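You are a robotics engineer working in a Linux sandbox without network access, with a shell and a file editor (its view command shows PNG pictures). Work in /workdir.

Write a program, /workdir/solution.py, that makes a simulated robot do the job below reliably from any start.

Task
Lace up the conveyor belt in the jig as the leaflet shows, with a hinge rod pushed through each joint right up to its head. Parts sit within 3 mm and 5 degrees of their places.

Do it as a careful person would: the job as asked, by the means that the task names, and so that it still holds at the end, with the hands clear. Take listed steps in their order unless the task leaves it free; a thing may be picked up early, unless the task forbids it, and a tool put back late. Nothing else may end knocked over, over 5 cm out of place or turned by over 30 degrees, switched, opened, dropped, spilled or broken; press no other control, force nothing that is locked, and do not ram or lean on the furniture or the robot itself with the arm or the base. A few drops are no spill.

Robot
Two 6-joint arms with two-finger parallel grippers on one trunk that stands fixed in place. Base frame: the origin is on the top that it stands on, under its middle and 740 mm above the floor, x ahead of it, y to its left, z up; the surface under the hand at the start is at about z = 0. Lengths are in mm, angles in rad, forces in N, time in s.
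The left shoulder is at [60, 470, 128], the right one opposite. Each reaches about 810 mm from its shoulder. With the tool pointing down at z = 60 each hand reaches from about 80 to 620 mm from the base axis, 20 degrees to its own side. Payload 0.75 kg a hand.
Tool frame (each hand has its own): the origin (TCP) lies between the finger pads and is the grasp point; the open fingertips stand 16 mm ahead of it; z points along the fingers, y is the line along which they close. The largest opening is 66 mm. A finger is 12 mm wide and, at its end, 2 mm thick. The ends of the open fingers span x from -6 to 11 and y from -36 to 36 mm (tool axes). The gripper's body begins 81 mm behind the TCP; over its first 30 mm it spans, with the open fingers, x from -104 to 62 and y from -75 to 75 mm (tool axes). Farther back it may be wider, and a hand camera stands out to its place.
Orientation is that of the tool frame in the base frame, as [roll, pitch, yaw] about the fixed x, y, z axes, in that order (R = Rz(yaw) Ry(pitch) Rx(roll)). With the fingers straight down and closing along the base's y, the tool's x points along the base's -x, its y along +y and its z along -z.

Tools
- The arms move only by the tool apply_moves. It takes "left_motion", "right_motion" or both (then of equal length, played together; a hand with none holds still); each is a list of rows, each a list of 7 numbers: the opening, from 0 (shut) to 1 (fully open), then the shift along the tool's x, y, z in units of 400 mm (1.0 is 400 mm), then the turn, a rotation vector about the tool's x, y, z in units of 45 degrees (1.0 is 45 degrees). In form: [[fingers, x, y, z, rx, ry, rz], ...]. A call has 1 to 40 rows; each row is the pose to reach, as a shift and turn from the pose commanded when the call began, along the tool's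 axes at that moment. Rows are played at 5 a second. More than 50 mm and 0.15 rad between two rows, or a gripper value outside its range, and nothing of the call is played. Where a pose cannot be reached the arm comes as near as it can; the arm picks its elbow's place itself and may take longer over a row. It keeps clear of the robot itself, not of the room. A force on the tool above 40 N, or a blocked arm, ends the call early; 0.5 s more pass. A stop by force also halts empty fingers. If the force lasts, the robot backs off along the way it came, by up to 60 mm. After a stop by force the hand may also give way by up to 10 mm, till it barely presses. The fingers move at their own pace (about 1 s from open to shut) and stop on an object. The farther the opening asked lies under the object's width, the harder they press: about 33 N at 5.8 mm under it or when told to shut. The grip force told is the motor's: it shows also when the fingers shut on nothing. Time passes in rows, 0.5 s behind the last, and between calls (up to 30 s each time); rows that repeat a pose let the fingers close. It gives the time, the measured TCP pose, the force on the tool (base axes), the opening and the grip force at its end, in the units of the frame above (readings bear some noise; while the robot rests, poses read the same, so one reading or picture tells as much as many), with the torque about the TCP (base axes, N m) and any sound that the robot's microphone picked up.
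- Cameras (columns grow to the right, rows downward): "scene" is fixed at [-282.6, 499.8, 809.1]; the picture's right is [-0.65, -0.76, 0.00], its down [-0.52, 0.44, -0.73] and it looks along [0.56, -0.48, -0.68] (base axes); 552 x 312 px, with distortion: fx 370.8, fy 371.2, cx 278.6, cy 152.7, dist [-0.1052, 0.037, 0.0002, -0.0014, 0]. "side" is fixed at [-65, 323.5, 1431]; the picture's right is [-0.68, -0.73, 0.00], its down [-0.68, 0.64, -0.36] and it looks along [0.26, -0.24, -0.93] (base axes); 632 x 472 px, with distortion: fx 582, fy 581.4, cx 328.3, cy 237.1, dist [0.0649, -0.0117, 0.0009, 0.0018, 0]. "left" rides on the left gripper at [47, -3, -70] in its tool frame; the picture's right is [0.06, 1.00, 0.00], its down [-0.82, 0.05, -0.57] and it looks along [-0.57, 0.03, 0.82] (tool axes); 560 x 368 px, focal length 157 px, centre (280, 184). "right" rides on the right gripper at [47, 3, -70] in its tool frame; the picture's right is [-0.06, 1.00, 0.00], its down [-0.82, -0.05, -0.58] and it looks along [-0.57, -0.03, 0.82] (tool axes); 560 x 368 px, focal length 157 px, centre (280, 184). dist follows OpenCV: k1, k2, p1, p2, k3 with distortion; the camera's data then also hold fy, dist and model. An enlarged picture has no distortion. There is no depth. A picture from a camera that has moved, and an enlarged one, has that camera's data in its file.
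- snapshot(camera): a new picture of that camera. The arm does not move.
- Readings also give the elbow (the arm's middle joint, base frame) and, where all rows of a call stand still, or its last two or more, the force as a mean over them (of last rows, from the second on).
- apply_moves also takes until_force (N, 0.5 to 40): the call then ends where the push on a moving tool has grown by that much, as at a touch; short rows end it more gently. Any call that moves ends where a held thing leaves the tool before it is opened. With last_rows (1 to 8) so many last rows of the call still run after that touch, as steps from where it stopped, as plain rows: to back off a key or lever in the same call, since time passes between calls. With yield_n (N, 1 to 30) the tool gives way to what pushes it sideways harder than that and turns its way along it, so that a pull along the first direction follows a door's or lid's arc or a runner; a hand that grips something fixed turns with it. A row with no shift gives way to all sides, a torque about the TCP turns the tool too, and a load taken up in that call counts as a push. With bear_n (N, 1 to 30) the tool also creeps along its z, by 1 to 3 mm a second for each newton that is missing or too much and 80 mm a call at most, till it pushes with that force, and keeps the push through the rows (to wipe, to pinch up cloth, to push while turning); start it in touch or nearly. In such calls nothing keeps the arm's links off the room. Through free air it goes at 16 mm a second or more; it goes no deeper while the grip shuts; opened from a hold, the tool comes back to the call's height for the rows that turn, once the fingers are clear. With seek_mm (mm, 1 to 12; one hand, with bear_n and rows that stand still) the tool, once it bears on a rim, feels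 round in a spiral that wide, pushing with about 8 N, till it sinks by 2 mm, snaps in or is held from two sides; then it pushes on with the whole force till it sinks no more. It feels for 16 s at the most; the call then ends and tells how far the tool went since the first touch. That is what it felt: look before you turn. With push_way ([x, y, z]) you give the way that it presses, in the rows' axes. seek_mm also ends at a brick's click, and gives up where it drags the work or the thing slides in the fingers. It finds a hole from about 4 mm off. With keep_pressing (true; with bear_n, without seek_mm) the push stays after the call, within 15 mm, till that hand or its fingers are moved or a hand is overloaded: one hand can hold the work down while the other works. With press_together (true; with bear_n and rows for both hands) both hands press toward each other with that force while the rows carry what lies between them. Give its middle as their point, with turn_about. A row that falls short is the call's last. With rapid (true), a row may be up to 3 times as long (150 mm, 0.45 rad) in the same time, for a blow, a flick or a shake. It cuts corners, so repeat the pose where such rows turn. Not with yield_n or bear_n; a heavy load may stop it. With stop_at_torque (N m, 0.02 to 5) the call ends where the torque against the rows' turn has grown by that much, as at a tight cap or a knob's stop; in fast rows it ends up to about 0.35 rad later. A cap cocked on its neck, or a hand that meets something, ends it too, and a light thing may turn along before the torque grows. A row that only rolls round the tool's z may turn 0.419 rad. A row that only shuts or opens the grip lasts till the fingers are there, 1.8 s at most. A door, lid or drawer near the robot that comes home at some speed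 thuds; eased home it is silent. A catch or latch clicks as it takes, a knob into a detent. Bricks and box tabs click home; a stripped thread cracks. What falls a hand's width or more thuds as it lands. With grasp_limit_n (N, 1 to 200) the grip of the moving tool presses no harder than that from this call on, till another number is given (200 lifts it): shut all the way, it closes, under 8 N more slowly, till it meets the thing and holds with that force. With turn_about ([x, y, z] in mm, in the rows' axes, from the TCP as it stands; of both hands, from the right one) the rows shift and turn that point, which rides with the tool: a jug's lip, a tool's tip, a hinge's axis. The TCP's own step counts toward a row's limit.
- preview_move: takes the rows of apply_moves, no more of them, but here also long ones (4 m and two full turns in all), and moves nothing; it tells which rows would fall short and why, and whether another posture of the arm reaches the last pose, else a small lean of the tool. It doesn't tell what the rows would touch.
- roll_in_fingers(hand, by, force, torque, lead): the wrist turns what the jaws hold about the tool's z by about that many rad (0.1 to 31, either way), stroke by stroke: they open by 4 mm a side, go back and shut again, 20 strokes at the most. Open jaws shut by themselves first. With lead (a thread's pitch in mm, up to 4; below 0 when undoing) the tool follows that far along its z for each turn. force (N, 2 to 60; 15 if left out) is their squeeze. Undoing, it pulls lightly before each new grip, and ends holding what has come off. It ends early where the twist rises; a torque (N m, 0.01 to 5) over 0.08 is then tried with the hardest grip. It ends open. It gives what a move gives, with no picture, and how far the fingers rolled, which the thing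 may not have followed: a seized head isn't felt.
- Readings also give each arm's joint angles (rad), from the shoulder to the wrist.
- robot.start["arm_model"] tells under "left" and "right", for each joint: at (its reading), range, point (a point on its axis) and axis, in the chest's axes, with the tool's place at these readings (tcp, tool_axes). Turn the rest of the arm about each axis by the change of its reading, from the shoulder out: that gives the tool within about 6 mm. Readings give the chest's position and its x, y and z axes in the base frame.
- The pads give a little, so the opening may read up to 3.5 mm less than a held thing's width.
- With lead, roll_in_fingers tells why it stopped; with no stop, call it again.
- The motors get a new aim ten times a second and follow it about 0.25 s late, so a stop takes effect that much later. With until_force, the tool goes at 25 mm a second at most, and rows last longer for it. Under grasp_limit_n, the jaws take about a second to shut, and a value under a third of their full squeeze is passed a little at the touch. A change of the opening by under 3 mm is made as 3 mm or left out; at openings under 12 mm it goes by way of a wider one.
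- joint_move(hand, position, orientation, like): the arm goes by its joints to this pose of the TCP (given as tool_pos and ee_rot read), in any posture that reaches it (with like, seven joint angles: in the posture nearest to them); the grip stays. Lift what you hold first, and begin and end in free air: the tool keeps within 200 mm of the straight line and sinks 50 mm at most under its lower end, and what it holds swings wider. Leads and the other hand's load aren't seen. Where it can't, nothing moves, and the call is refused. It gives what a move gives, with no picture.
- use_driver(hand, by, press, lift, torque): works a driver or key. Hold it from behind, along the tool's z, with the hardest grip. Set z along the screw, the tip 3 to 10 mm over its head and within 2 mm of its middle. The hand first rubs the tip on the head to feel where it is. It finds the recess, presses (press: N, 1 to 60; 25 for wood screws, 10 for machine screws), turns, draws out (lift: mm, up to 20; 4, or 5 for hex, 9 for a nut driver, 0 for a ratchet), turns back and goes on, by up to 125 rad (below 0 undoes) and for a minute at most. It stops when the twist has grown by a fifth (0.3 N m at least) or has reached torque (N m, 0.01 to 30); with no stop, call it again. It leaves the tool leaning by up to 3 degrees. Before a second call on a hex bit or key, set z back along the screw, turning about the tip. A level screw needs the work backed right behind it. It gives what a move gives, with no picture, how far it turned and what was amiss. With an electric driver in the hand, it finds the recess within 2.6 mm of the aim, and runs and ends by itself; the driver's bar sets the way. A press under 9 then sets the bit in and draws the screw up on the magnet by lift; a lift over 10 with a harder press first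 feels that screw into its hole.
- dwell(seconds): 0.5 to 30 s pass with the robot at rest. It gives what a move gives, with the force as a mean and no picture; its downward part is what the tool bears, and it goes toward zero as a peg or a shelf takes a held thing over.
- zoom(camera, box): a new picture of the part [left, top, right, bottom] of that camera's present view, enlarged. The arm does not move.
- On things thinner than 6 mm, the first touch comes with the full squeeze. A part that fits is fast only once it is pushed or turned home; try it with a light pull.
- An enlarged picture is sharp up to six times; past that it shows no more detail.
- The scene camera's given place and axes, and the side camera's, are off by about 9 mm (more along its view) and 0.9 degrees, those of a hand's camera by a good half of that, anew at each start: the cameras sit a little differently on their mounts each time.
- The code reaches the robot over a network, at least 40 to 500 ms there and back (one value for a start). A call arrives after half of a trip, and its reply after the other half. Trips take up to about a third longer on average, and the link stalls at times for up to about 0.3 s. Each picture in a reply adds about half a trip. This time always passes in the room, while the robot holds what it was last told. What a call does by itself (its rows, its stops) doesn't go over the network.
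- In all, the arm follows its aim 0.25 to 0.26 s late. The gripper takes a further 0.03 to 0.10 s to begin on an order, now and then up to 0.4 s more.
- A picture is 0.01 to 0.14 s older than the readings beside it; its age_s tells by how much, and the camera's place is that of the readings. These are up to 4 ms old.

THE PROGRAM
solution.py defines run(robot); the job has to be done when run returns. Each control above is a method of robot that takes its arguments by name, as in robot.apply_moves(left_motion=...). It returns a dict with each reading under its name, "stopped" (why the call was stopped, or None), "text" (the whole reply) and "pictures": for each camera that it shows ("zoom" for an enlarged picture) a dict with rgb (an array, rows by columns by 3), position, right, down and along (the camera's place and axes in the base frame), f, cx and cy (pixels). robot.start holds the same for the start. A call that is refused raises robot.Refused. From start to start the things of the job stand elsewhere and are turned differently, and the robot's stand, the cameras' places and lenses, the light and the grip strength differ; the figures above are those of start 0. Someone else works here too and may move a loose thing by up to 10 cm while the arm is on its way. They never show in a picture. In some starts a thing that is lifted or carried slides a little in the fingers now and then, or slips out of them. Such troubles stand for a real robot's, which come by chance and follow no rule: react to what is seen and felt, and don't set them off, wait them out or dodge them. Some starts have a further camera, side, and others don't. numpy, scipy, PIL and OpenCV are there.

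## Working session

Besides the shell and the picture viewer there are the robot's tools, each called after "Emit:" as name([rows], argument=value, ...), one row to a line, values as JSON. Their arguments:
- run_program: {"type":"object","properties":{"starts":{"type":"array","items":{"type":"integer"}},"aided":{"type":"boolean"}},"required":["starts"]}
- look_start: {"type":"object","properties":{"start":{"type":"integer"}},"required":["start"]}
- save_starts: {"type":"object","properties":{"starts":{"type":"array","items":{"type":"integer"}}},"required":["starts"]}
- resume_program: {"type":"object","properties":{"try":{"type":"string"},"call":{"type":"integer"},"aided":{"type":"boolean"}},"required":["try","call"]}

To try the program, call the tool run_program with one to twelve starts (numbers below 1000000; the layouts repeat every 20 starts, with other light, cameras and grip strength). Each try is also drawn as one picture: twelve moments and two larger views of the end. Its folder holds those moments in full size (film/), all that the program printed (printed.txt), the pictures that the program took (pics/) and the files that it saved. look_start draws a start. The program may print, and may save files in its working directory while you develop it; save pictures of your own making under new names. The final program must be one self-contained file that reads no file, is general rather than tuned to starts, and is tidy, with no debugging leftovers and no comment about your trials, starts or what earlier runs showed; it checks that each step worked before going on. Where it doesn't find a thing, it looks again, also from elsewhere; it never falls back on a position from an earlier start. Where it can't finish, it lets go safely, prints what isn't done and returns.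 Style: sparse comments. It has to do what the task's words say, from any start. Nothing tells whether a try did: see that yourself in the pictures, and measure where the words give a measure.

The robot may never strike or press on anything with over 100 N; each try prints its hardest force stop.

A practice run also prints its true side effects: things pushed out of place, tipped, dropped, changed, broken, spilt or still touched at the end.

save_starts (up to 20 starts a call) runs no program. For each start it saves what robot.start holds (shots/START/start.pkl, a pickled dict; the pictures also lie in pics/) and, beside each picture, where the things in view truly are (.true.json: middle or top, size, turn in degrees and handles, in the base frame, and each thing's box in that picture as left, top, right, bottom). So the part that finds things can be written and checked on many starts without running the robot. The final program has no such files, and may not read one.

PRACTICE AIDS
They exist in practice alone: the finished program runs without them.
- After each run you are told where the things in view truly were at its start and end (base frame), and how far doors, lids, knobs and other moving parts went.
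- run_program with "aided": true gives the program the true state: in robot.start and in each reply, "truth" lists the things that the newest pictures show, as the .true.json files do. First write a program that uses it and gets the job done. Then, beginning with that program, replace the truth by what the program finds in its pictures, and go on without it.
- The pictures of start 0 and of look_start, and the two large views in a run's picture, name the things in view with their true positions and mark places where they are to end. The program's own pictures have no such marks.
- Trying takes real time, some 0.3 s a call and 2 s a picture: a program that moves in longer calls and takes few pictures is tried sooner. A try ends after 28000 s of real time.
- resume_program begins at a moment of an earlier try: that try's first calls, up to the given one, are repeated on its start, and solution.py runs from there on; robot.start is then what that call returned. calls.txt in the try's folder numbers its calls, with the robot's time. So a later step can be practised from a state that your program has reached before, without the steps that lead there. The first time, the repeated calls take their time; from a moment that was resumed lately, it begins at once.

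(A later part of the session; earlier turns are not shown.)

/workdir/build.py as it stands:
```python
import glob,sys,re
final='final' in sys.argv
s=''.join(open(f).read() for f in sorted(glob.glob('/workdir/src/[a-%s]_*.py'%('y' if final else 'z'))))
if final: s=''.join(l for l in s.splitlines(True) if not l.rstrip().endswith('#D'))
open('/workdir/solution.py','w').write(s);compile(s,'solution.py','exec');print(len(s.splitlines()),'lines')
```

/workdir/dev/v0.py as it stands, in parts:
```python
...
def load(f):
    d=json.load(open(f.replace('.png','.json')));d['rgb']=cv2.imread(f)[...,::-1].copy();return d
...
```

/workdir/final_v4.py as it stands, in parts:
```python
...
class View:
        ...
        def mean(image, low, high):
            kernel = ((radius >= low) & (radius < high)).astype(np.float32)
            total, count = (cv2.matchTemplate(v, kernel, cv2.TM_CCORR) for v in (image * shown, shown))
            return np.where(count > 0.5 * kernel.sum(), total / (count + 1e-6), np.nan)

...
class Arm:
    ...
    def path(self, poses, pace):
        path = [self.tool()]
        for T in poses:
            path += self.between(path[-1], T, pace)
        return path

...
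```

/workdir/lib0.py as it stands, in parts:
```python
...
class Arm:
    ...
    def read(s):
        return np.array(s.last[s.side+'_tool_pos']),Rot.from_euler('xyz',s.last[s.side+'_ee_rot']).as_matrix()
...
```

View /workdir/runs/048_start185/film.png

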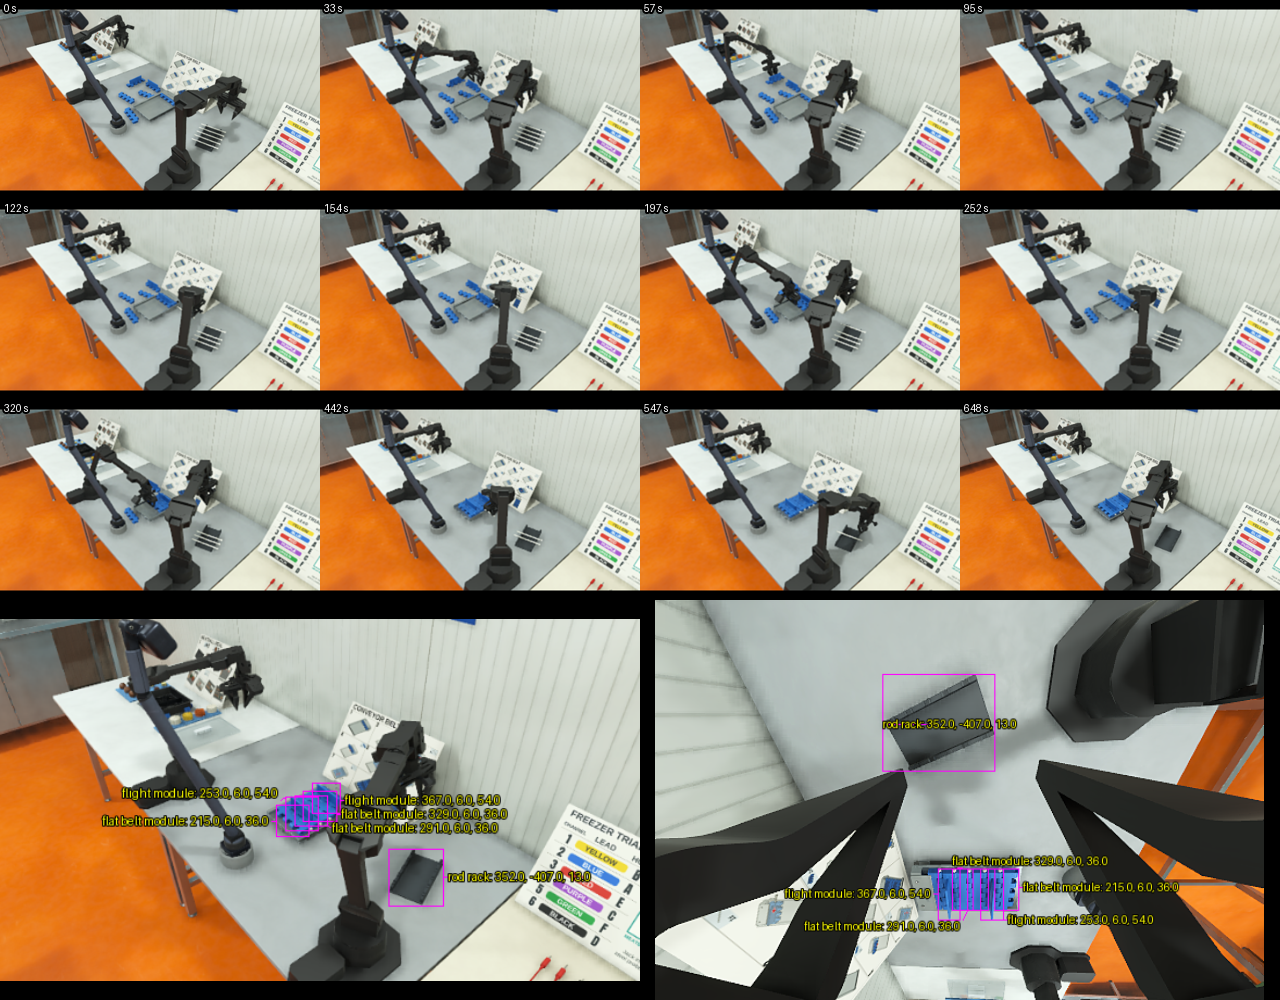

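Emit:
save_starts(starts=[1000,1001,1002,1003,1004,1005,1006,1007,1008,1009,1010,1011,1012,1013,1014,1015,1016,1017,1018,1019])

```text
shots/1000: start.pkl, pics/000_scene.true.json, pics/000_right.true.json, pics/000_left.true.json, pics/000_side.true.json
shots/1001: start.pkl, pics/000_scene.true.json, pics/000_right.true.json, pics/000_left.true.json, pics/000_side.true.json
shots/1002: start.pkl, pics/000_scene.true.json, pics/000_right.true.json, pics/000_left.true.json, pics/000_side.true.json
shots/1003: start.pkl, pics/000_scene.true.json, pics/000_right.true.json, pics/000_left.true.json, pics/000_side.true.json
shots/1004: start.pkl, pics/000_scene.true.json, pics/000_right.true.json, pics/000_left.true.json, pics/000_side.true.json
shots/1005: start.pkl, pics/000_scene.true.json, pics/000_right.true.json, pics/000_left.true.json, pics/000_side.true.json
shots/1006: start.pkl, pics/000_scene.true.json, pics/000_right.true.json, pics/000_left.true.json, pics/000_side.true.json
shots/1007: start.pkl, pics/000_scene.true.json, pics/000_right.true.json, pics/000_left.true.json, pics/000_side.true.json
shots/1008: start.pkl, pics/000_scene.true.json, pics/000_right.true.json, pics/000_left.true.json, pics/000_side.true.json
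shots/1009: start.pkl, pics/000_scene.true.json, pics/000_right.true.json, pics/000_left.true.json, pics/000_side.true.json
shots/1010: start.pkl, pics/000_scene.true.json, pics/000_right.true.json, pics/000_left.true.json, pics/000_side.true.json
shots/1011: start.pkl, pics/000_scene.true.json, pics/000_right.true.json, pics/000_left.true.json, pics/000_side.true.json
shots/1012: start.pkl, pics/000_scene.true.json, pics/000_right.true.json, pics/000_left.true.json, pics/000_side.true.json
shots/1013: start.pkl, pics/000_scene.true.json, pics/000_right.true.json, pics/000_left.true.json, pics/000_side.true.json
shots/1014: start.pkl, pics/000_scene.true.json, pics/000_right.true.json, pics/000_left.true.json, pics/000_side.true.json
shots/1015: start.pkl, pics/000_scene.true.json, pics/000_right.true.json, pics/000_left.true.json, pics/000_side.true.json
shots/1016: start.pkl, pics/000_scene.true.json, pics/000_right.true.json, pics/000_left.true.json, pics/000_side.true.json
shots/1017: start.pkl, pics/000_scene.true.json, pics/000_right.true.json, pics/000_left.true.json, pics/000_side.true.json
shots/1018: start.pkl, pics/000_scene.true.json, pics/000_right.true.json, pics/000_left.true.json, pics/000_side.true.json
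shots/1019: start.pkl, pics/000_scene.true.json, pics/000_right.true.json, pics/000_left.true.json, pics/000_side.true.json
```

```bash
cd /workdir; export OPENBLAS_NUM_THREADS=1; cat > dev/scan.py <<'E'
import pickle,sys,glob,os,numpy as np,cv2
g={}; exec(compile(open('/workdir/final_v4.py').read(),'sol','exec'),g)
db=pickle.load(open('dev/scan.pkl','rb')) if os.path.exists('dev/scan.pkl') else {}
for d in sorted(glob.glob('shots/1???')):
    n=int(d[6:])
    if n in db: continue
    s=pickle.load(open(d+'/start.pkl','rb')); row=[]
    for side in ('left','right'):
        p=s['pictures'][side]; v=g['View'](p,1.0)
        m,sh=g['camera_mount'](v,side,s[side+'_grip_width'])
        dd=m[:3,3]-[47.15,-2.8*g['SIDES'][side],-70.05]
        rgb=p['rgb'].astype(float); ok=v.light>70
        hue=np.log((rgb[...,2]+10)/(rgb[...,0]+10)); gr=hue[ok&(abs(hue-.05)<.3)]
        lap=cv2.Laplacian(v.light,cv2.CV_32F)
        row+=[dd[1],dd@[-.82,0,-.57],dd@[-.57,0,.82],sh,np.percentile(v.light,80),100*np.median(gr),np.median(abs(lap[ok]))]
    db[n]=row
pickle.dump(db,open('dev/scan.pkl','wb'))
N=np.array(sorted(db)); A=np.array([db[n] for n in N])
names=[s+k for s in 'LR' for k in ('y','down','along','share','light','cast','grain')]
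for i,k in enumerate(names):
    o=np.argsort(A[:,i]); print(k,f'{A[:,i].mean():.1f}±{A[:,i].std():.1f}',' '.join(f'{N[j]}:{A[j,i]:.2g}' if abs(A[j,i])<10 else f'{N[j]}:{A[j,i]:.0f}' for j in [*o[:3],*o[-3:]]))
E
time python dev/scan.py
```

```text
Ly -0.3±2.9 1006:-6 1009:-4.5 1005:-4.2 1018:2.6 1007:3 1015:6
Ldown 0.9±2.6 1004:-2.1 1015:-1.9 1005:-1.9 1002:5.2 1003:5.7 1019:6.2
Lalong 0.8±4.3 1003:-8.2 1007:-4.8 1016:-3.9 1014:6.6 1019:7.3 1004:7.4
Lshare 1.0±0.0 1016:0.93 1017:0.94 1001:0.97 1009:1 1010:1 1018:1
Llight 183.8±17.0 1013:155 1010:155 1019:160 1011:204 1002:211 1008:212
Lcast 9.4±5.2 1017:0.58 1019:0.74 1002:3.5 1018:17 1014:18 1006:18
Lgrain 3.4±1.3 1008:2 1002:2 1013:2.3 1012:5.7 1014:6 1009:6
Ry -1.0±3.0 1014:-7.6 1015:-4.7 1013:-3.7 1017:2.7 1016:4.2 1012:4.4
Rdown -1.6±3.3 1002:-7.1 1008:-6.5 1004:-6 1007:1.9 1000:2.4 1012:6.1
Ralong 2.6±5.7 1007:-11 1009:-3.7 1017:-2.7 1001:11 1010:11 1008:11
Rshare 1.0±0.0 1000:0.78 1001:0.97 1003:0.97 1014:1 1016:1 1018:1
Rlight 187.0±17.4 1007:160 1015:164 1004:169 1018:207 1017:220 1002:221
Rcast 6.4±6.5 1002:-3.2 1005:-1.1 1019:-0.88 1007:13 1014:13 1018:25
Rgrain 2.8±0.8 1018:1.7 1017:2 1005:2 1003:4 1001:4.3 1004:4.7
real	0m4.707s
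user	0m3.895s
sys	0m1.125s
```

Emit:
save_starts(starts=[1020,1021,1022,1023,1024,1025,1026,1027,1028,1029,1030,1031,1032,1033,1034,1035,1036,1037,1038,1039])

```text
shots/1020: start.pkl, pics/000_scene.true.json, pics/000_right.true.json, pics/000_left.true.json, pics/000_side.true.json
shots/1021: start.pkl, pics/000_scene.true.json, pics/000_right.true.json, pics/000_left.true.json, pics/000_side.true.json
shots/1022: start.pkl, pics/000_scene.true.json, pics/000_right.true.json, pics/000_left.true.json, pics/000_side.true.json
shots/1023: start.pkl, pics/000_scene.true.json, pics/000_right.true.json, pics/000_left.true.json, pics/000_side.true.json
shots/1024: start.pkl, pics/000_scene.true.json, pics/000_right.true.json, pics/000_left.true.json, pics/000_side.true.json
shots/1025: start.pkl, pics/000_scene.true.json, pics/000_right.true.json, pics/000_left.true.json, pics/000_side.true.json
shots/1026: start.pkl, pics/000_scene.true.json, pics/000_right.true.json, pics/000_left.true.json, pics/000_side.true.json
shots/1027: start.pkl, pics/000_scene.true.json, pics/000_right.true.json, pics/000_left.true.json, pics/000_side.true.json
shots/1028: start.pkl, pics/000_scene.true.json, pics/000_right.true.json, pics/000_left.true.json, pics/000_side.true.json
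shots/1029: start.pkl, pics/000_scene.true.json, pics/000_right.true.json, pics/000_left.true.json, pics/000_side.true.json
shots/1030: start.pkl, pics/000_scene.true.json, pics/000_right.true.json, pics/000_left.true.json, pics/000_side.true.json
shots/1031: start.pkl, pics/000_scene.true.json, pics/000_right.true.json, pics/000_left.true.json, pics/000_side.true.json
shots/1032: start.pkl, pics/000_scene.true.json, pics/000_right.true.json, pics/000_left.true.json, pics/000_side.true.json
shots/1033: start.pkl, pics/000_scene.true.json, pics/000_right.true.json, pics/000_left.true.json, pics/000_side.true.json
shots/1034: start.pkl, pics/000_scene.true.json, pics/000_right.true.json, pics/000_left.true.json, pics/000_side.true.json
shots/1035: start.pkl, pics/000_scene.true.json, pics/000_right.true.json, pics/000_left.true.json, pics/000_side.true.json
shots/1036: start.pkl, pics/000_scene.true.json, pics/000_right.true.json, pics/000_left.true.json, pics/000_side.true.json
shots/1037: start.pkl, pics/000_scene.true.json, pics/000_right.true.json, pics/000_left.true.json, pics/000_side.true.json
shots/1038: start.pkl, pics/000_scene.true.json, pics/000_right.true.json, pics/000_left.true.json, pics/000_side.true.json
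shots/1039: start.pkl, pics/000_scene.true.json, pics/000_right.true.json, pics/000_left.true.json, pics/000_side.true.json
```

Emit:
save_starts(starts=[1040,1041,1042,1043,1044,1045,1046,1047,1048,1049,1050,1051,1052,1053,1054,1055,1056,1057,1058,1059])

```text
shots/1040: start.pkl, pics/000_scene.true.json, pics/000_right.true.json, pics/000_left.true.json, pics/000_side.true.json
shots/1041: start.pkl, pics/000_scene.true.json, pics/000_right.true.json, pics/000_left.true.json, pics/000_side.true.json
shots/1042: start.pkl, pics/000_scene.true.json, pics/000_right.true.json, pics/000_left.true.json, pics/000_side.true.json
shots/1043: start.pkl, pics/000_scene.true.json, pics/000_right.true.json, pics/000_left.true.json, pics/000_side.true.json
shots/1044: start.pkl, pics/000_scene.true.json, pics/000_right.true.json, pics/000_left.true.json, pics/000_side.true.json
shots/1045: start.pkl, pics/000_scene.true.json, pics/000_right.true.json, pics/000_left.true.json, pics/000_side.true.json
shots/1046: start.pkl, pics/000_scene.true.json, pics/000_right.true.json, pics/000_left.true.json, pics/000_side.true.json
shots/1047: start.pkl, pics/000_scene.true.json, pics/000_right.true.json, pics/000_left.true.json, pics/000_side.true.json
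shots/1048: start.pkl, pics/000_scene.true.json, pics/000_right.true.json, pics/000_left.true.json, pics/000_side.true.json
shots/1049: start.pkl, pics/000_scene.true.json, pics/000_right.true.json, pics/000_left.true.json, pics/000_side.true.json
shots/1050: start.pkl, pics/000_scene.true.json, pics/000_right.true.json, pics/000_left.true.json, pics/000_side.true.json
shots/1051: start.pkl, pics/000_scene.true.json, pics/000_right.true.json, pics/000_left.true.json, pics/000_side.true.json
shots/1052: start.pkl, pics/000_scene.true.json, pics/000_right.true.json, pics/000_left.true.json, pics/000_side.true.json
shots/1053: start.pkl, pics/000_scene.true.json, pics/000_right.true.json, pics/000_left.true.json, pics/000_side.true.json
shots/1054: start.pkl, pics/000_scene.true.json, pics/000_right.true.json, pics/000_left.true.json, pics/000_side.true.json
shots/1055: start.pkl, pics/000_scene.true.json, pics/000_right.true.json, pics/000_left.true.json, pics/000_side.true.json
shots/1056: start.pkl, pics/000_scene.true.json, pics/000_right.true.json, pics/000_left.true.json, pics/000_side.true.json
shots/1057: start.pkl, pics/000_scene.true.json, pics/000_right.true.json, pics/000_left.true.json, pics/000_side.true.json
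shots/1058: start.pkl, pics/000_scene.true.json, pics/000_right.true.json, pics/000_left.true.json, pics/000_side.true.json
shots/1059: start.pkl, pics/000_scene.true.json, pics/000_right.true.json, pics/000_left.true.json, pics/000_side.true.json
```

Emit:
save_starts(starts=[1060,1061,1062,1063,1064,1065,1066,1067,1068,1069,1070,1071,1072,1073,1074,1075,1076,1077,1078,1079])

```text
shots/1060: start.pkl, pics/000_scene.true.json, pics/000_right.true.json, pics/000_left.true.json, pics/000_side.true.json
shots/1061: start.pkl, pics/000_scene.true.json, pics/000_right.true.json, pics/000_left.true.json, pics/000_side.true.json
shots/1062: start.pkl, pics/000_scene.true.json, pics/000_right.true.json, pics/000_left.true.json, pics/000_side.true.json
shots/1063: start.pkl, pics/000_scene.true.json, pics/000_right.true.json, pics/000_left.true.json, pics/000_side.true.json
shots/1064: start.pkl, pics/000_scene.true.json, pics/000_right.true.json, pics/000_left.true.json, pics/000_side.true.json
shots/1065: start.pkl, pics/000_scene.true.json, pics/000_right.true.json, pics/000_left.true.json, pics/000_side.true.json
shots/1066: start.pkl, pics/000_scene.true.json, pics/000_right.true.json, pics/000_left.true.json, pics/000_side.true.json
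shots/1067: start.pkl, pics/000_scene.true.json, pics/000_right.true.json, pics/000_left.true.json, pics/000_side.true.json
shots/1068: start.pkl, pics/000_scene.true.json, pics/000_right.true.json, pics/000_left.true.json, pics/000_side.true.json
shots/1069: start.pkl, pics/000_scene.true.json, pics/000_right.true.json, pics/000_left.true.json, pics/000_side.true.json
shots/1070: start.pkl, pics/000_scene.true.json, pics/000_right.true.json, pics/000_left.true.json, pics/000_side.true.json
shots/1071: start.pkl, pics/000_scene.true.json, pics/000_right.true.json, pics/000_left.true.json, pics/000_side.true.json
shots/1072: start.pkl, pics/000_scene.true.json, pics/000_right.true.json, pics/000_left.true.json, pics/000_side.true.json
shots/1073: start.pkl, pics/000_scene.true.json, pics/000_right.true.json, pics/000_left.true.json, pics/000_side.true.json
shots/1074: start.pkl, pics/000_scene.true.json, pics/000_right.true.json, pics/000_left.true.json, pics/000_side.true.json
shots/1075: start.pkl, pics/000_scene.true.json, pics/000_right.true.json, pics/000_left.true.json, pics/000_side.true.json
shots/1076: start.pkl, pics/000_scene.true.json, pics/000_right.true.json, pics/000_left.true.json, pics/000_side.true.json
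shots/1077: start.pkl, pics/000_scene.true.json, pics/000_right.true.json, pics/000_left.true.json, pics/000_side.true.json
shots/1078: start.pkl, pics/000_scene.true.json, pics/000_right.true.json, pics/000_left.true.json, pics/000_side.true.json
shots/1079: start.pkl, pics/000_scene.true.json, pics/000_right.true.json, pics/000_left.true.json, pics/000_side.true.json
```

Emit:
save_starts(starts=[1080,1081,1082,1083,1084,1085,1086,1087,1088,1089,1090,1091,1092,1093,1094,1095,1096,1097,1098,1099])

```text
shots/1080: start.pkl, pics/000_scene.true.json, pics/000_right.true.json, pics/000_left.true.json, pics/000_side.true.json
shots/1081: start.pkl, pics/000_scene.true.json, pics/000_right.true.json, pics/000_left.true.json, pics/000_side.true.json
shots/1082: start.pkl, pics/000_scene.true.json, pics/000_right.true.json, pics/000_left.true.json, pics/000_side.true.json
shots/1083: start.pkl, pics/000_scene.true.json, pics/000_right.true.json, pics/000_left.true.json, pics/000_side.true.json
shots/1084: start.pkl, pics/000_scene.true.json, pics/000_right.true.json, pics/000_left.true.json, pics/000_side.true.json
shots/1085: start.pkl, pics/000_scene.true.json, pics/000_right.true.json, pics/000_left.true.json, pics/000_side.true.json
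shots/1086: start.pkl, pics/000_scene.true.json, pics/000_right.true.json, pics/000_left.true.json, pics/000_side.true.json
shots/1087: start.pkl, pics/000_scene.true.json, pics/000_right.true.json, pics/000_left.true.json, pics/000_side.true.json
shots/1088: start.pkl, pics/000_scene.true.json, pics/000_right.true.json, pics/000_left.true.json, pics/000_side.true.json
shots/1089: start.pkl, pics/000_scene.true.json, pics/000_right.true.json, pics/000_left.true.json, pics/000_side.true.json
shots/1090: start.pkl, pics/000_scene.true.json, pics/000_right.true.json, pics/000_left.true.json, pics/000_side.true.json
shots/1091: start.pkl, pics/000_scene.true.json, pics/000_right.true.json, pics/000_left.true.json, pics/000_side.true.json
shots/1092: start.pkl, pics/000_scene.true.json, pics/000_right.true.json, pics/000_left.true.json, pics/000_side.true.json
shots/1093: start.pkl, pics/000_scene.true.json, pics/000_right.true.json, pics/000_left.true.json, pics/000_side.true.json
shots/1094: start.pkl, pics/000_scene.true.json, pics/000_right.true.json, pics/000_left.true.json, pics/000_side.true.json
shots/1095: start.pkl, pics/000_scene.true.json, pics/000_right.true.json, pics/000_left.true.json, pics/000_side.true.json
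shots/1096: start.pkl, pics/000_scene.true.json, pics/000_right.true.json, pics/000_left.true.json, pics/000_side.true.json
shots/1097: start.pkl, pics/000_scene.true.json, pics/000_right.true.json, pics/000_left.true.json, pics/000_side.true.json
shots/1098: start.pkl, pics/000_scene.true.json, pics/000_right.true.json, pics/000_left.true.json, pics/000_side.true.json
shots/1099: start.pkl, pics/000_scene.true.json, pics/000_right.true.json, pics/000_left.true.json, pics/000_side.true.json
```

Emit:
save_starts(starts=[1100,1101,1102,1103,1104,1105,1106,1107,1108,1109,1110,1111,1112,1113,1114,1115,1116,1117,1118,1119])

```text
shots/1100: start.pkl, pics/000_scene.true.json, pics/000_right.true.json, pics/000_left.true.json, pics/000_side.true.json
shots/1101: start.pkl, pics/000_scene.true.json, pics/000_right.true.json, pics/000_left.true.json, pics/000_side.true.json
shots/1102: start.pkl, pics/000_scene.true.json, pics/000_right.true.json, pics/000_left.true.json, pics/000_side.true.json
shots/1103: start.pkl, pics/000_scene.true.json, pics/000_right.true.json, pics/000_left.true.json, pics/000_side.true.json
shots/1104: start.pkl, pics/000_scene.true.json, pics/000_right.true.json, pics/000_left.true.json, pics/000_side.true.json
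shots/1105: start.pkl, pics/000_scene.true.json, pics/000_right.true.json, pics/000_left.true.json, pics/000_side.true.json
shots/1106: start.pkl, pics/000_scene.true.json, pics/000_right.true.json, pics/000_left.true.json, pics/000_side.true.json
shots/1107: start.pkl, pics/000_scene.true.json, pics/000_right.true.json, pics/000_left.true.json, pics/000_side.true.json
shots/1108: start.pkl, pics/000_scene.true.json, pics/000_right.true.json, pics/000_left.true.json, pics/000_side.true.json
shots/1109: start.pkl, pics/000_scene.true.json, pics/000_right.true.json, pics/000_left.true.json, pics/000_side.true.json
shots/1110: start.pkl, pics/000_scene.true.json, pics/000_right.true.json, pics/000_left.true.json, pics/000_side.true.json
shots/1111: start.pkl, pics/000_scene.true.json, pics/000_right.true.json, pics/000_left.true.json, pics/000_side.true.json
shots/1112: start.pkl, pics/000_scene.true.json, pics/000_right.true.json, pics/000_left.true.json, pics/000_side.true.json
shots/1113: start.pkl, pics/000_scene.true.json, pics/000_right.true.json, pics/000_left.true.json, pics/000_side.true.json
shots/1114: start.pkl, pics/000_scene.true.json, pics/000_right.true.json, pics/000_left.true.json, pics/000_side.true.json
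shots/1115: start.pkl, pics/000_scene.true.json, pics/000_right.true.json, pics/000_left.true.json, pics/000_side.true.json
shots/1116: start.pkl, pics/000_scene.true.json, pics/000_right.true.json, pics/000_left.true.json, pics/000_side.true.json
shots/1117: start.pkl, pics/000_scene.true.json, pics/000_right.true.json, pics/000_left.true.json, pics/000_side.true.json
shots/1118: start.pkl, pics/000_scene.true.json, pics/000_right.true.json, pics/000_left.true.json, pics/000_side.true.json
shots/1119: start.pkl, pics/000_scene.true.json, pics/000_right.true.json, pics/000_left.true.json, pics/000_side.true.json
```

Emit:
save_starts(starts=[1120,1121,1122,1123,1124,1125,1126,1127,1128,1129,1130,1131,1132,1133,1134,1135,1136,1137,1138,1139])

```text
shots/1120: start.pkl, pics/000_scene.true.json, pics/000_right.true.json, pics/000_left.true.json, pics/000_side.true.json
shots/1121: start.pkl, pics/000_scene.true.json, pics/000_right.true.json, pics/000_left.true.json, pics/000_side.true.json
shots/1122: start.pkl, pics/000_scene.true.json, pics/000_right.true.json, pics/000_left.true.json, pics/000_side.true.json
shots/1123: start.pkl, pics/000_scene.true.json, pics/000_right.true.json, pics/000_left.true.json, pics/000_side.true.json
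shots/1124: start.pkl, pics/000_scene.true.json, pics/000_right.true.json, pics/000_left.true.json, pics/000_side.true.json
shots/1125: start.pkl, pics/000_scene.true.json, pics/000_right.true.json, pics/000_left.true.json, pics/000_side.true.json
shots/1126: start.pkl, pics/000_scene.true.json, pics/000_right.true.json, pics/000_left.true.json, pics/000_side.true.json
shots/1127: start.pkl, pics/000_scene.true.json, pics/000_right.true.json, pics/000_left.true.json, pics/000_side.true.json
shots/1128: start.pkl, pics/000_scene.true.json, pics/000_right.true.json, pics/000_left.true.json, pics/000_side.true.json
shots/1129: start.pkl, pics/000_scene.true.json, pics/000_right.true.json, pics/000_left.true.json, pics/000_side.true.json
shots/1130: start.pkl, pics/000_scene.true.json, pics/000_right.true.json, pics/000_left.true.json, pics/000_side.true.json
shots/1131: start.pkl, pics/000_scene.true.json, pics/000_right.true.json, pics/000_left.true.json, pics/000_side.true.json
shots/1132: start.pkl, pics/000_scene.true.json, pics/000_right.true.json, pics/000_left.true.json, pics/000_side.true.json
shots/1133: start.pkl, pics/000_scene.true.json, pics/000_right.true.json, pics/000_left.true.json, pics/000_side.true.json
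shots/1134: start.pkl, pics/000_scene.true.json, pics/000_right.true.json, pics/000_left.true.json, pics/000_side.true.json
shots/1135: start.pkl, pics/000_scene.true.json, pics/000_right.true.json, pics/000_left.true.json, pics/000_side.true.json
shots/1136: start.pkl, pics/000_scene.true.json, pics/000_right.true.json, pics/000_left.true.json, pics/000_side.true.json
shots/1137: start.pkl, pics/000_scene.true.json, pics/000_right.true.json, pics/000_left.true.json, pics/000_side.true.json
shots/1138: start.pkl, pics/000_scene.true.json, pics/000_right.true.json, pics/000_left.true.json, pics/000_side.true.json
shots/1139: start.pkl, pics/000_scene.true.json, pics/000_right.true.json, pics/000_left.true.json, pics/000_side.true.json
```

Emit:
save_starts(starts=[1140,1141,1142,1143,1144,1145,1146,1147,1148,1149,1150,1151,1152,1153,1154,1155,1156,1157,1158,1159])

```text
shots/1140: start.pkl, pics/000_scene.true.json, pics/000_right.true.json, pics/000_left.true.json, pics/000_side.true.json
shots/1141: start.pkl, pics/000_scene.true.json, pics/000_right.true.json, pics/000_left.true.json, pics/000_side.true.json
shots/1142: start.pkl, pics/000_scene.true.json, pics/000_right.true.json, pics/000_left.true.json, pics/000_side.true.json
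shots/1143: start.pkl, pics/000_scene.true.json, pics/000_right.true.json, pics/000_left.true.json, pics/000_side.true.json
shots/1144: start.pkl, pics/000_scene.true.json, pics/000_right.true.json, pics/000_left.true.json, pics/000_side.true.json
shots/1145: start.pkl, pics/000_scene.true.json, pics/000_right.true.json, pics/000_left.true.json, pics/000_side.true.json
shots/1146: start.pkl, pics/000_scene.true.json, pics/000_right.true.json, pics/000_left.true.json, pics/000_side.true.json
shots/1147: start.pkl, pics/000_scene.true.json, pics/000_right.true.json, pics/000_left.true.json, pics/000_side.true.json
shots/1148: start.pkl, pics/000_scene.true.json, pics/000_right.true.json, pics/000_left.true.json, pics/000_side.true.json
shots/1149: start.pkl, pics/000_scene.true.json, pics/000_right.true.json, pics/000_left.true.json, pics/000_side.true.json
shots/1150: start.pkl, pics/000_scene.true.json, pics/000_right.true.json, pics/000_left.true.json, pics/000_side.true.json
shots/1151: start.pkl, pics/000_scene.true.json, pics/000_right.true.json, pics/000_left.true.json, pics/000_side.true.json
shots/1152: start.pkl, pics/000_scene.true.json, pics/000_right.true.json, pics/000_left.true.json, pics/000_side.true.json
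shots/1153: start.pkl, pics/000_scene.true.json, pics/000_right.true.json, pics/000_left.true.json, pics/000_side.true.json
shots/1154: start.pkl, pics/000_scene.true.json, pics/000_right.true.json, pics/000_left.true.json, pics/000_side.true.json
shots/1155: start.pkl, pics/000_scene.true.json, pics/000_right.true.json, pics/000_left.true.json, pics/000_side.true.json
shots/1156: start.pkl, pics/000_scene.true.json, pics/000_right.true.json, pics/000_left.true.json, pics/000_side.true.json
shots/1157: start.pkl, pics/000_scene.true.json, pics/000_right.true.json, pics/000_left.true.json, pics/000_side.true.json
shots/1158: start.pkl, pics/000_scene.true.json, pics/000_right.true.json, pics/000_left.true.json, pics/000_side.true.json
shots/1159: start.pkl, pics/000_scene.true.json, pics/000_right.true.json, pics/000_left.true.json, pics/000_side.true.json
```

Emit:
save_starts(starts=[1160,1161,1162,1163,1164,1165,1166,1167,1168,1169,1170,1171,1172,1173,1174,1175,1176,1177,1178,1179])

```text
shots/1160: start.pkl, pics/000_scene.true.json, pics/000_right.true.json, pics/000_left.true.json, pics/000_side.true.json
shots/1161: start.pkl, pics/000_scene.true.json, pics/000_right.true.json, pics/000_left.true.json, pics/000_side.true.json
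shots/1162: start.pkl, pics/000_scene.true.json, pics/000_right.true.json, pics/000_left.true.json, pics/000_side.true.json
shots/1163: start.pkl, pics/000_scene.true.json, pics/000_right.true.json, pics/000_left.true.json, pics/000_side.true.json
shots/1164: start.pkl, pics/000_scene.true.json, pics/000_right.true.json, pics/000_left.true.json, pics/000_side.true.json
shots/1165: start.pkl, pics/000_scene.true.json, pics/000_right.true.json, pics/000_left.true.json, pics/000_side.true.json
shots/1166: start.pkl, pics/000_scene.true.json, pics/000_right.true.json, pics/000_left.true.json, pics/000_side.true.json
shots/1167: start.pkl, pics/000_scene.true.json, pics/000_right.true.json, pics/000_left.true.json, pics/000_side.true.json
shots/1168: start.pkl, pics/000_scene.true.json, pics/000_right.true.json, pics/000_left.true.json, pics/000_side.true.json
shots/1169: start.pkl, pics/000_scene.true.json, pics/000_right.true.json, pics/000_left.true.json, pics/000_side.true.json
shots/1170: start.pkl, pics/000_scene.true.json, pics/000_right.true.json, pics/000_left.true.json, pics/000_side.true.json
shots/1171: start.pkl, pics/000_scene.true.json, pics/000_right.true.json, pics/000_left.true.json, pics/000_side.true.json
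shots/1172: start.pkl, pics/000_scene.true.json, pics/000_right.true.json, pics/000_left.true.json, pics/000_side.true.json
shots/1173: start.pkl, pics/000_scene.true.json, pics/000_right.true.json, pics/000_left.true.json, pics/000_side.true.json
shots/1174: start.pkl, pics/000_scene.true.json, pics/000_right.true.json, pics/000_left.true.json, pics/000_side.true.json
shots/1175: start.pkl, pics/000_scene.true.json, pics/000_right.true.json, pics/000_left.true.json, pics/000_side.true.json
shots/1176: start.pkl, pics/000_scene.true.json, pics/000_right.true.json, pics/000_left.true.json, pics/000_side.true.json
shots/1177: start.pkl, pics/000_scene.true.json, pics/000_right.true.json, pics/000_left.true.json, pics/000_side.true.json
shots/1178: start.pkl, pics/000_scene.true.json, pics/000_right.true.json, pics/000_left.true.json, pics/000_side.true.json
shots/1179: start.pkl, pics/000_scene.true.json, pics/000_right.true.json, pics/000_left.true.json, pics/000_side.true.json
```

```bash
cd /workdir; export OPENBLAS_NUM_THREADS=1; python dev/scan.py
```

```text
Ly -0.2±3.0 1169:-7.7 1038:-7 1046:-6.4 1080:6.5 1031:6.8 1109:11
Ldown 0.5±2.9 1178:-6.4 1172:-6.3 1153:-6.1 1108:6.3 1103:6.4 1156:6.4
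Lalong 1.3±6.4 1065:-12 1112:-12 1132:-12 1081:18 1026:19 1133:19
Lshare 1.0±0.0 1108:0.84 1088:0.89 1098:0.91 1170:1 1169:1 1162:1
Llight 185.1±19.1 1119:130 1079:142 1140:149 1099:239 1161:241 1108:253
Lcast 7.4±6.4 1142:-10 1107:-6.1 1138:-5.6 1076:19 1077:21 1157:23
Lgrain 3.6±1.3 1124:1.7 1067:1.7 1122:2 1118:6.3 1179:6.3 1030:7
Ry 0.1±3.1 1047:-9.7 1014:-7.6 1029:-6.7 1111:5.7 1147:7 1137:7.8
Rdown -0.3±3.2 1113:-7.5 1002:-7.1 1008:-6.5 1029:5.8 1012:6.1 1095:6.1
Ralong 0.8±6.4 1103:-13 1094:-12 1073:-12 1133:13 1087:19 1027:20
Rshare 1.0±0.0 1000:0.78 1040:0.8 1160:0.81 1174:1 1176:1 1179:1
Rlight 188.4±17.8 1030:141 1146:148 1080:148 1043:228 1076:230 1084:233
Rcast 4.5±6.2 1131:-12 1163:-8.1 1045:-7.8 1042:17 1113:19 1018:25
Rgrain 3.3±1.1 1018:1.7 1074:1.7 1050:1.7 1083:5.7 1141:5.7 1092:5.7
```

```bash
cd /workdir; python build.py
```

```text
1663 lines
```

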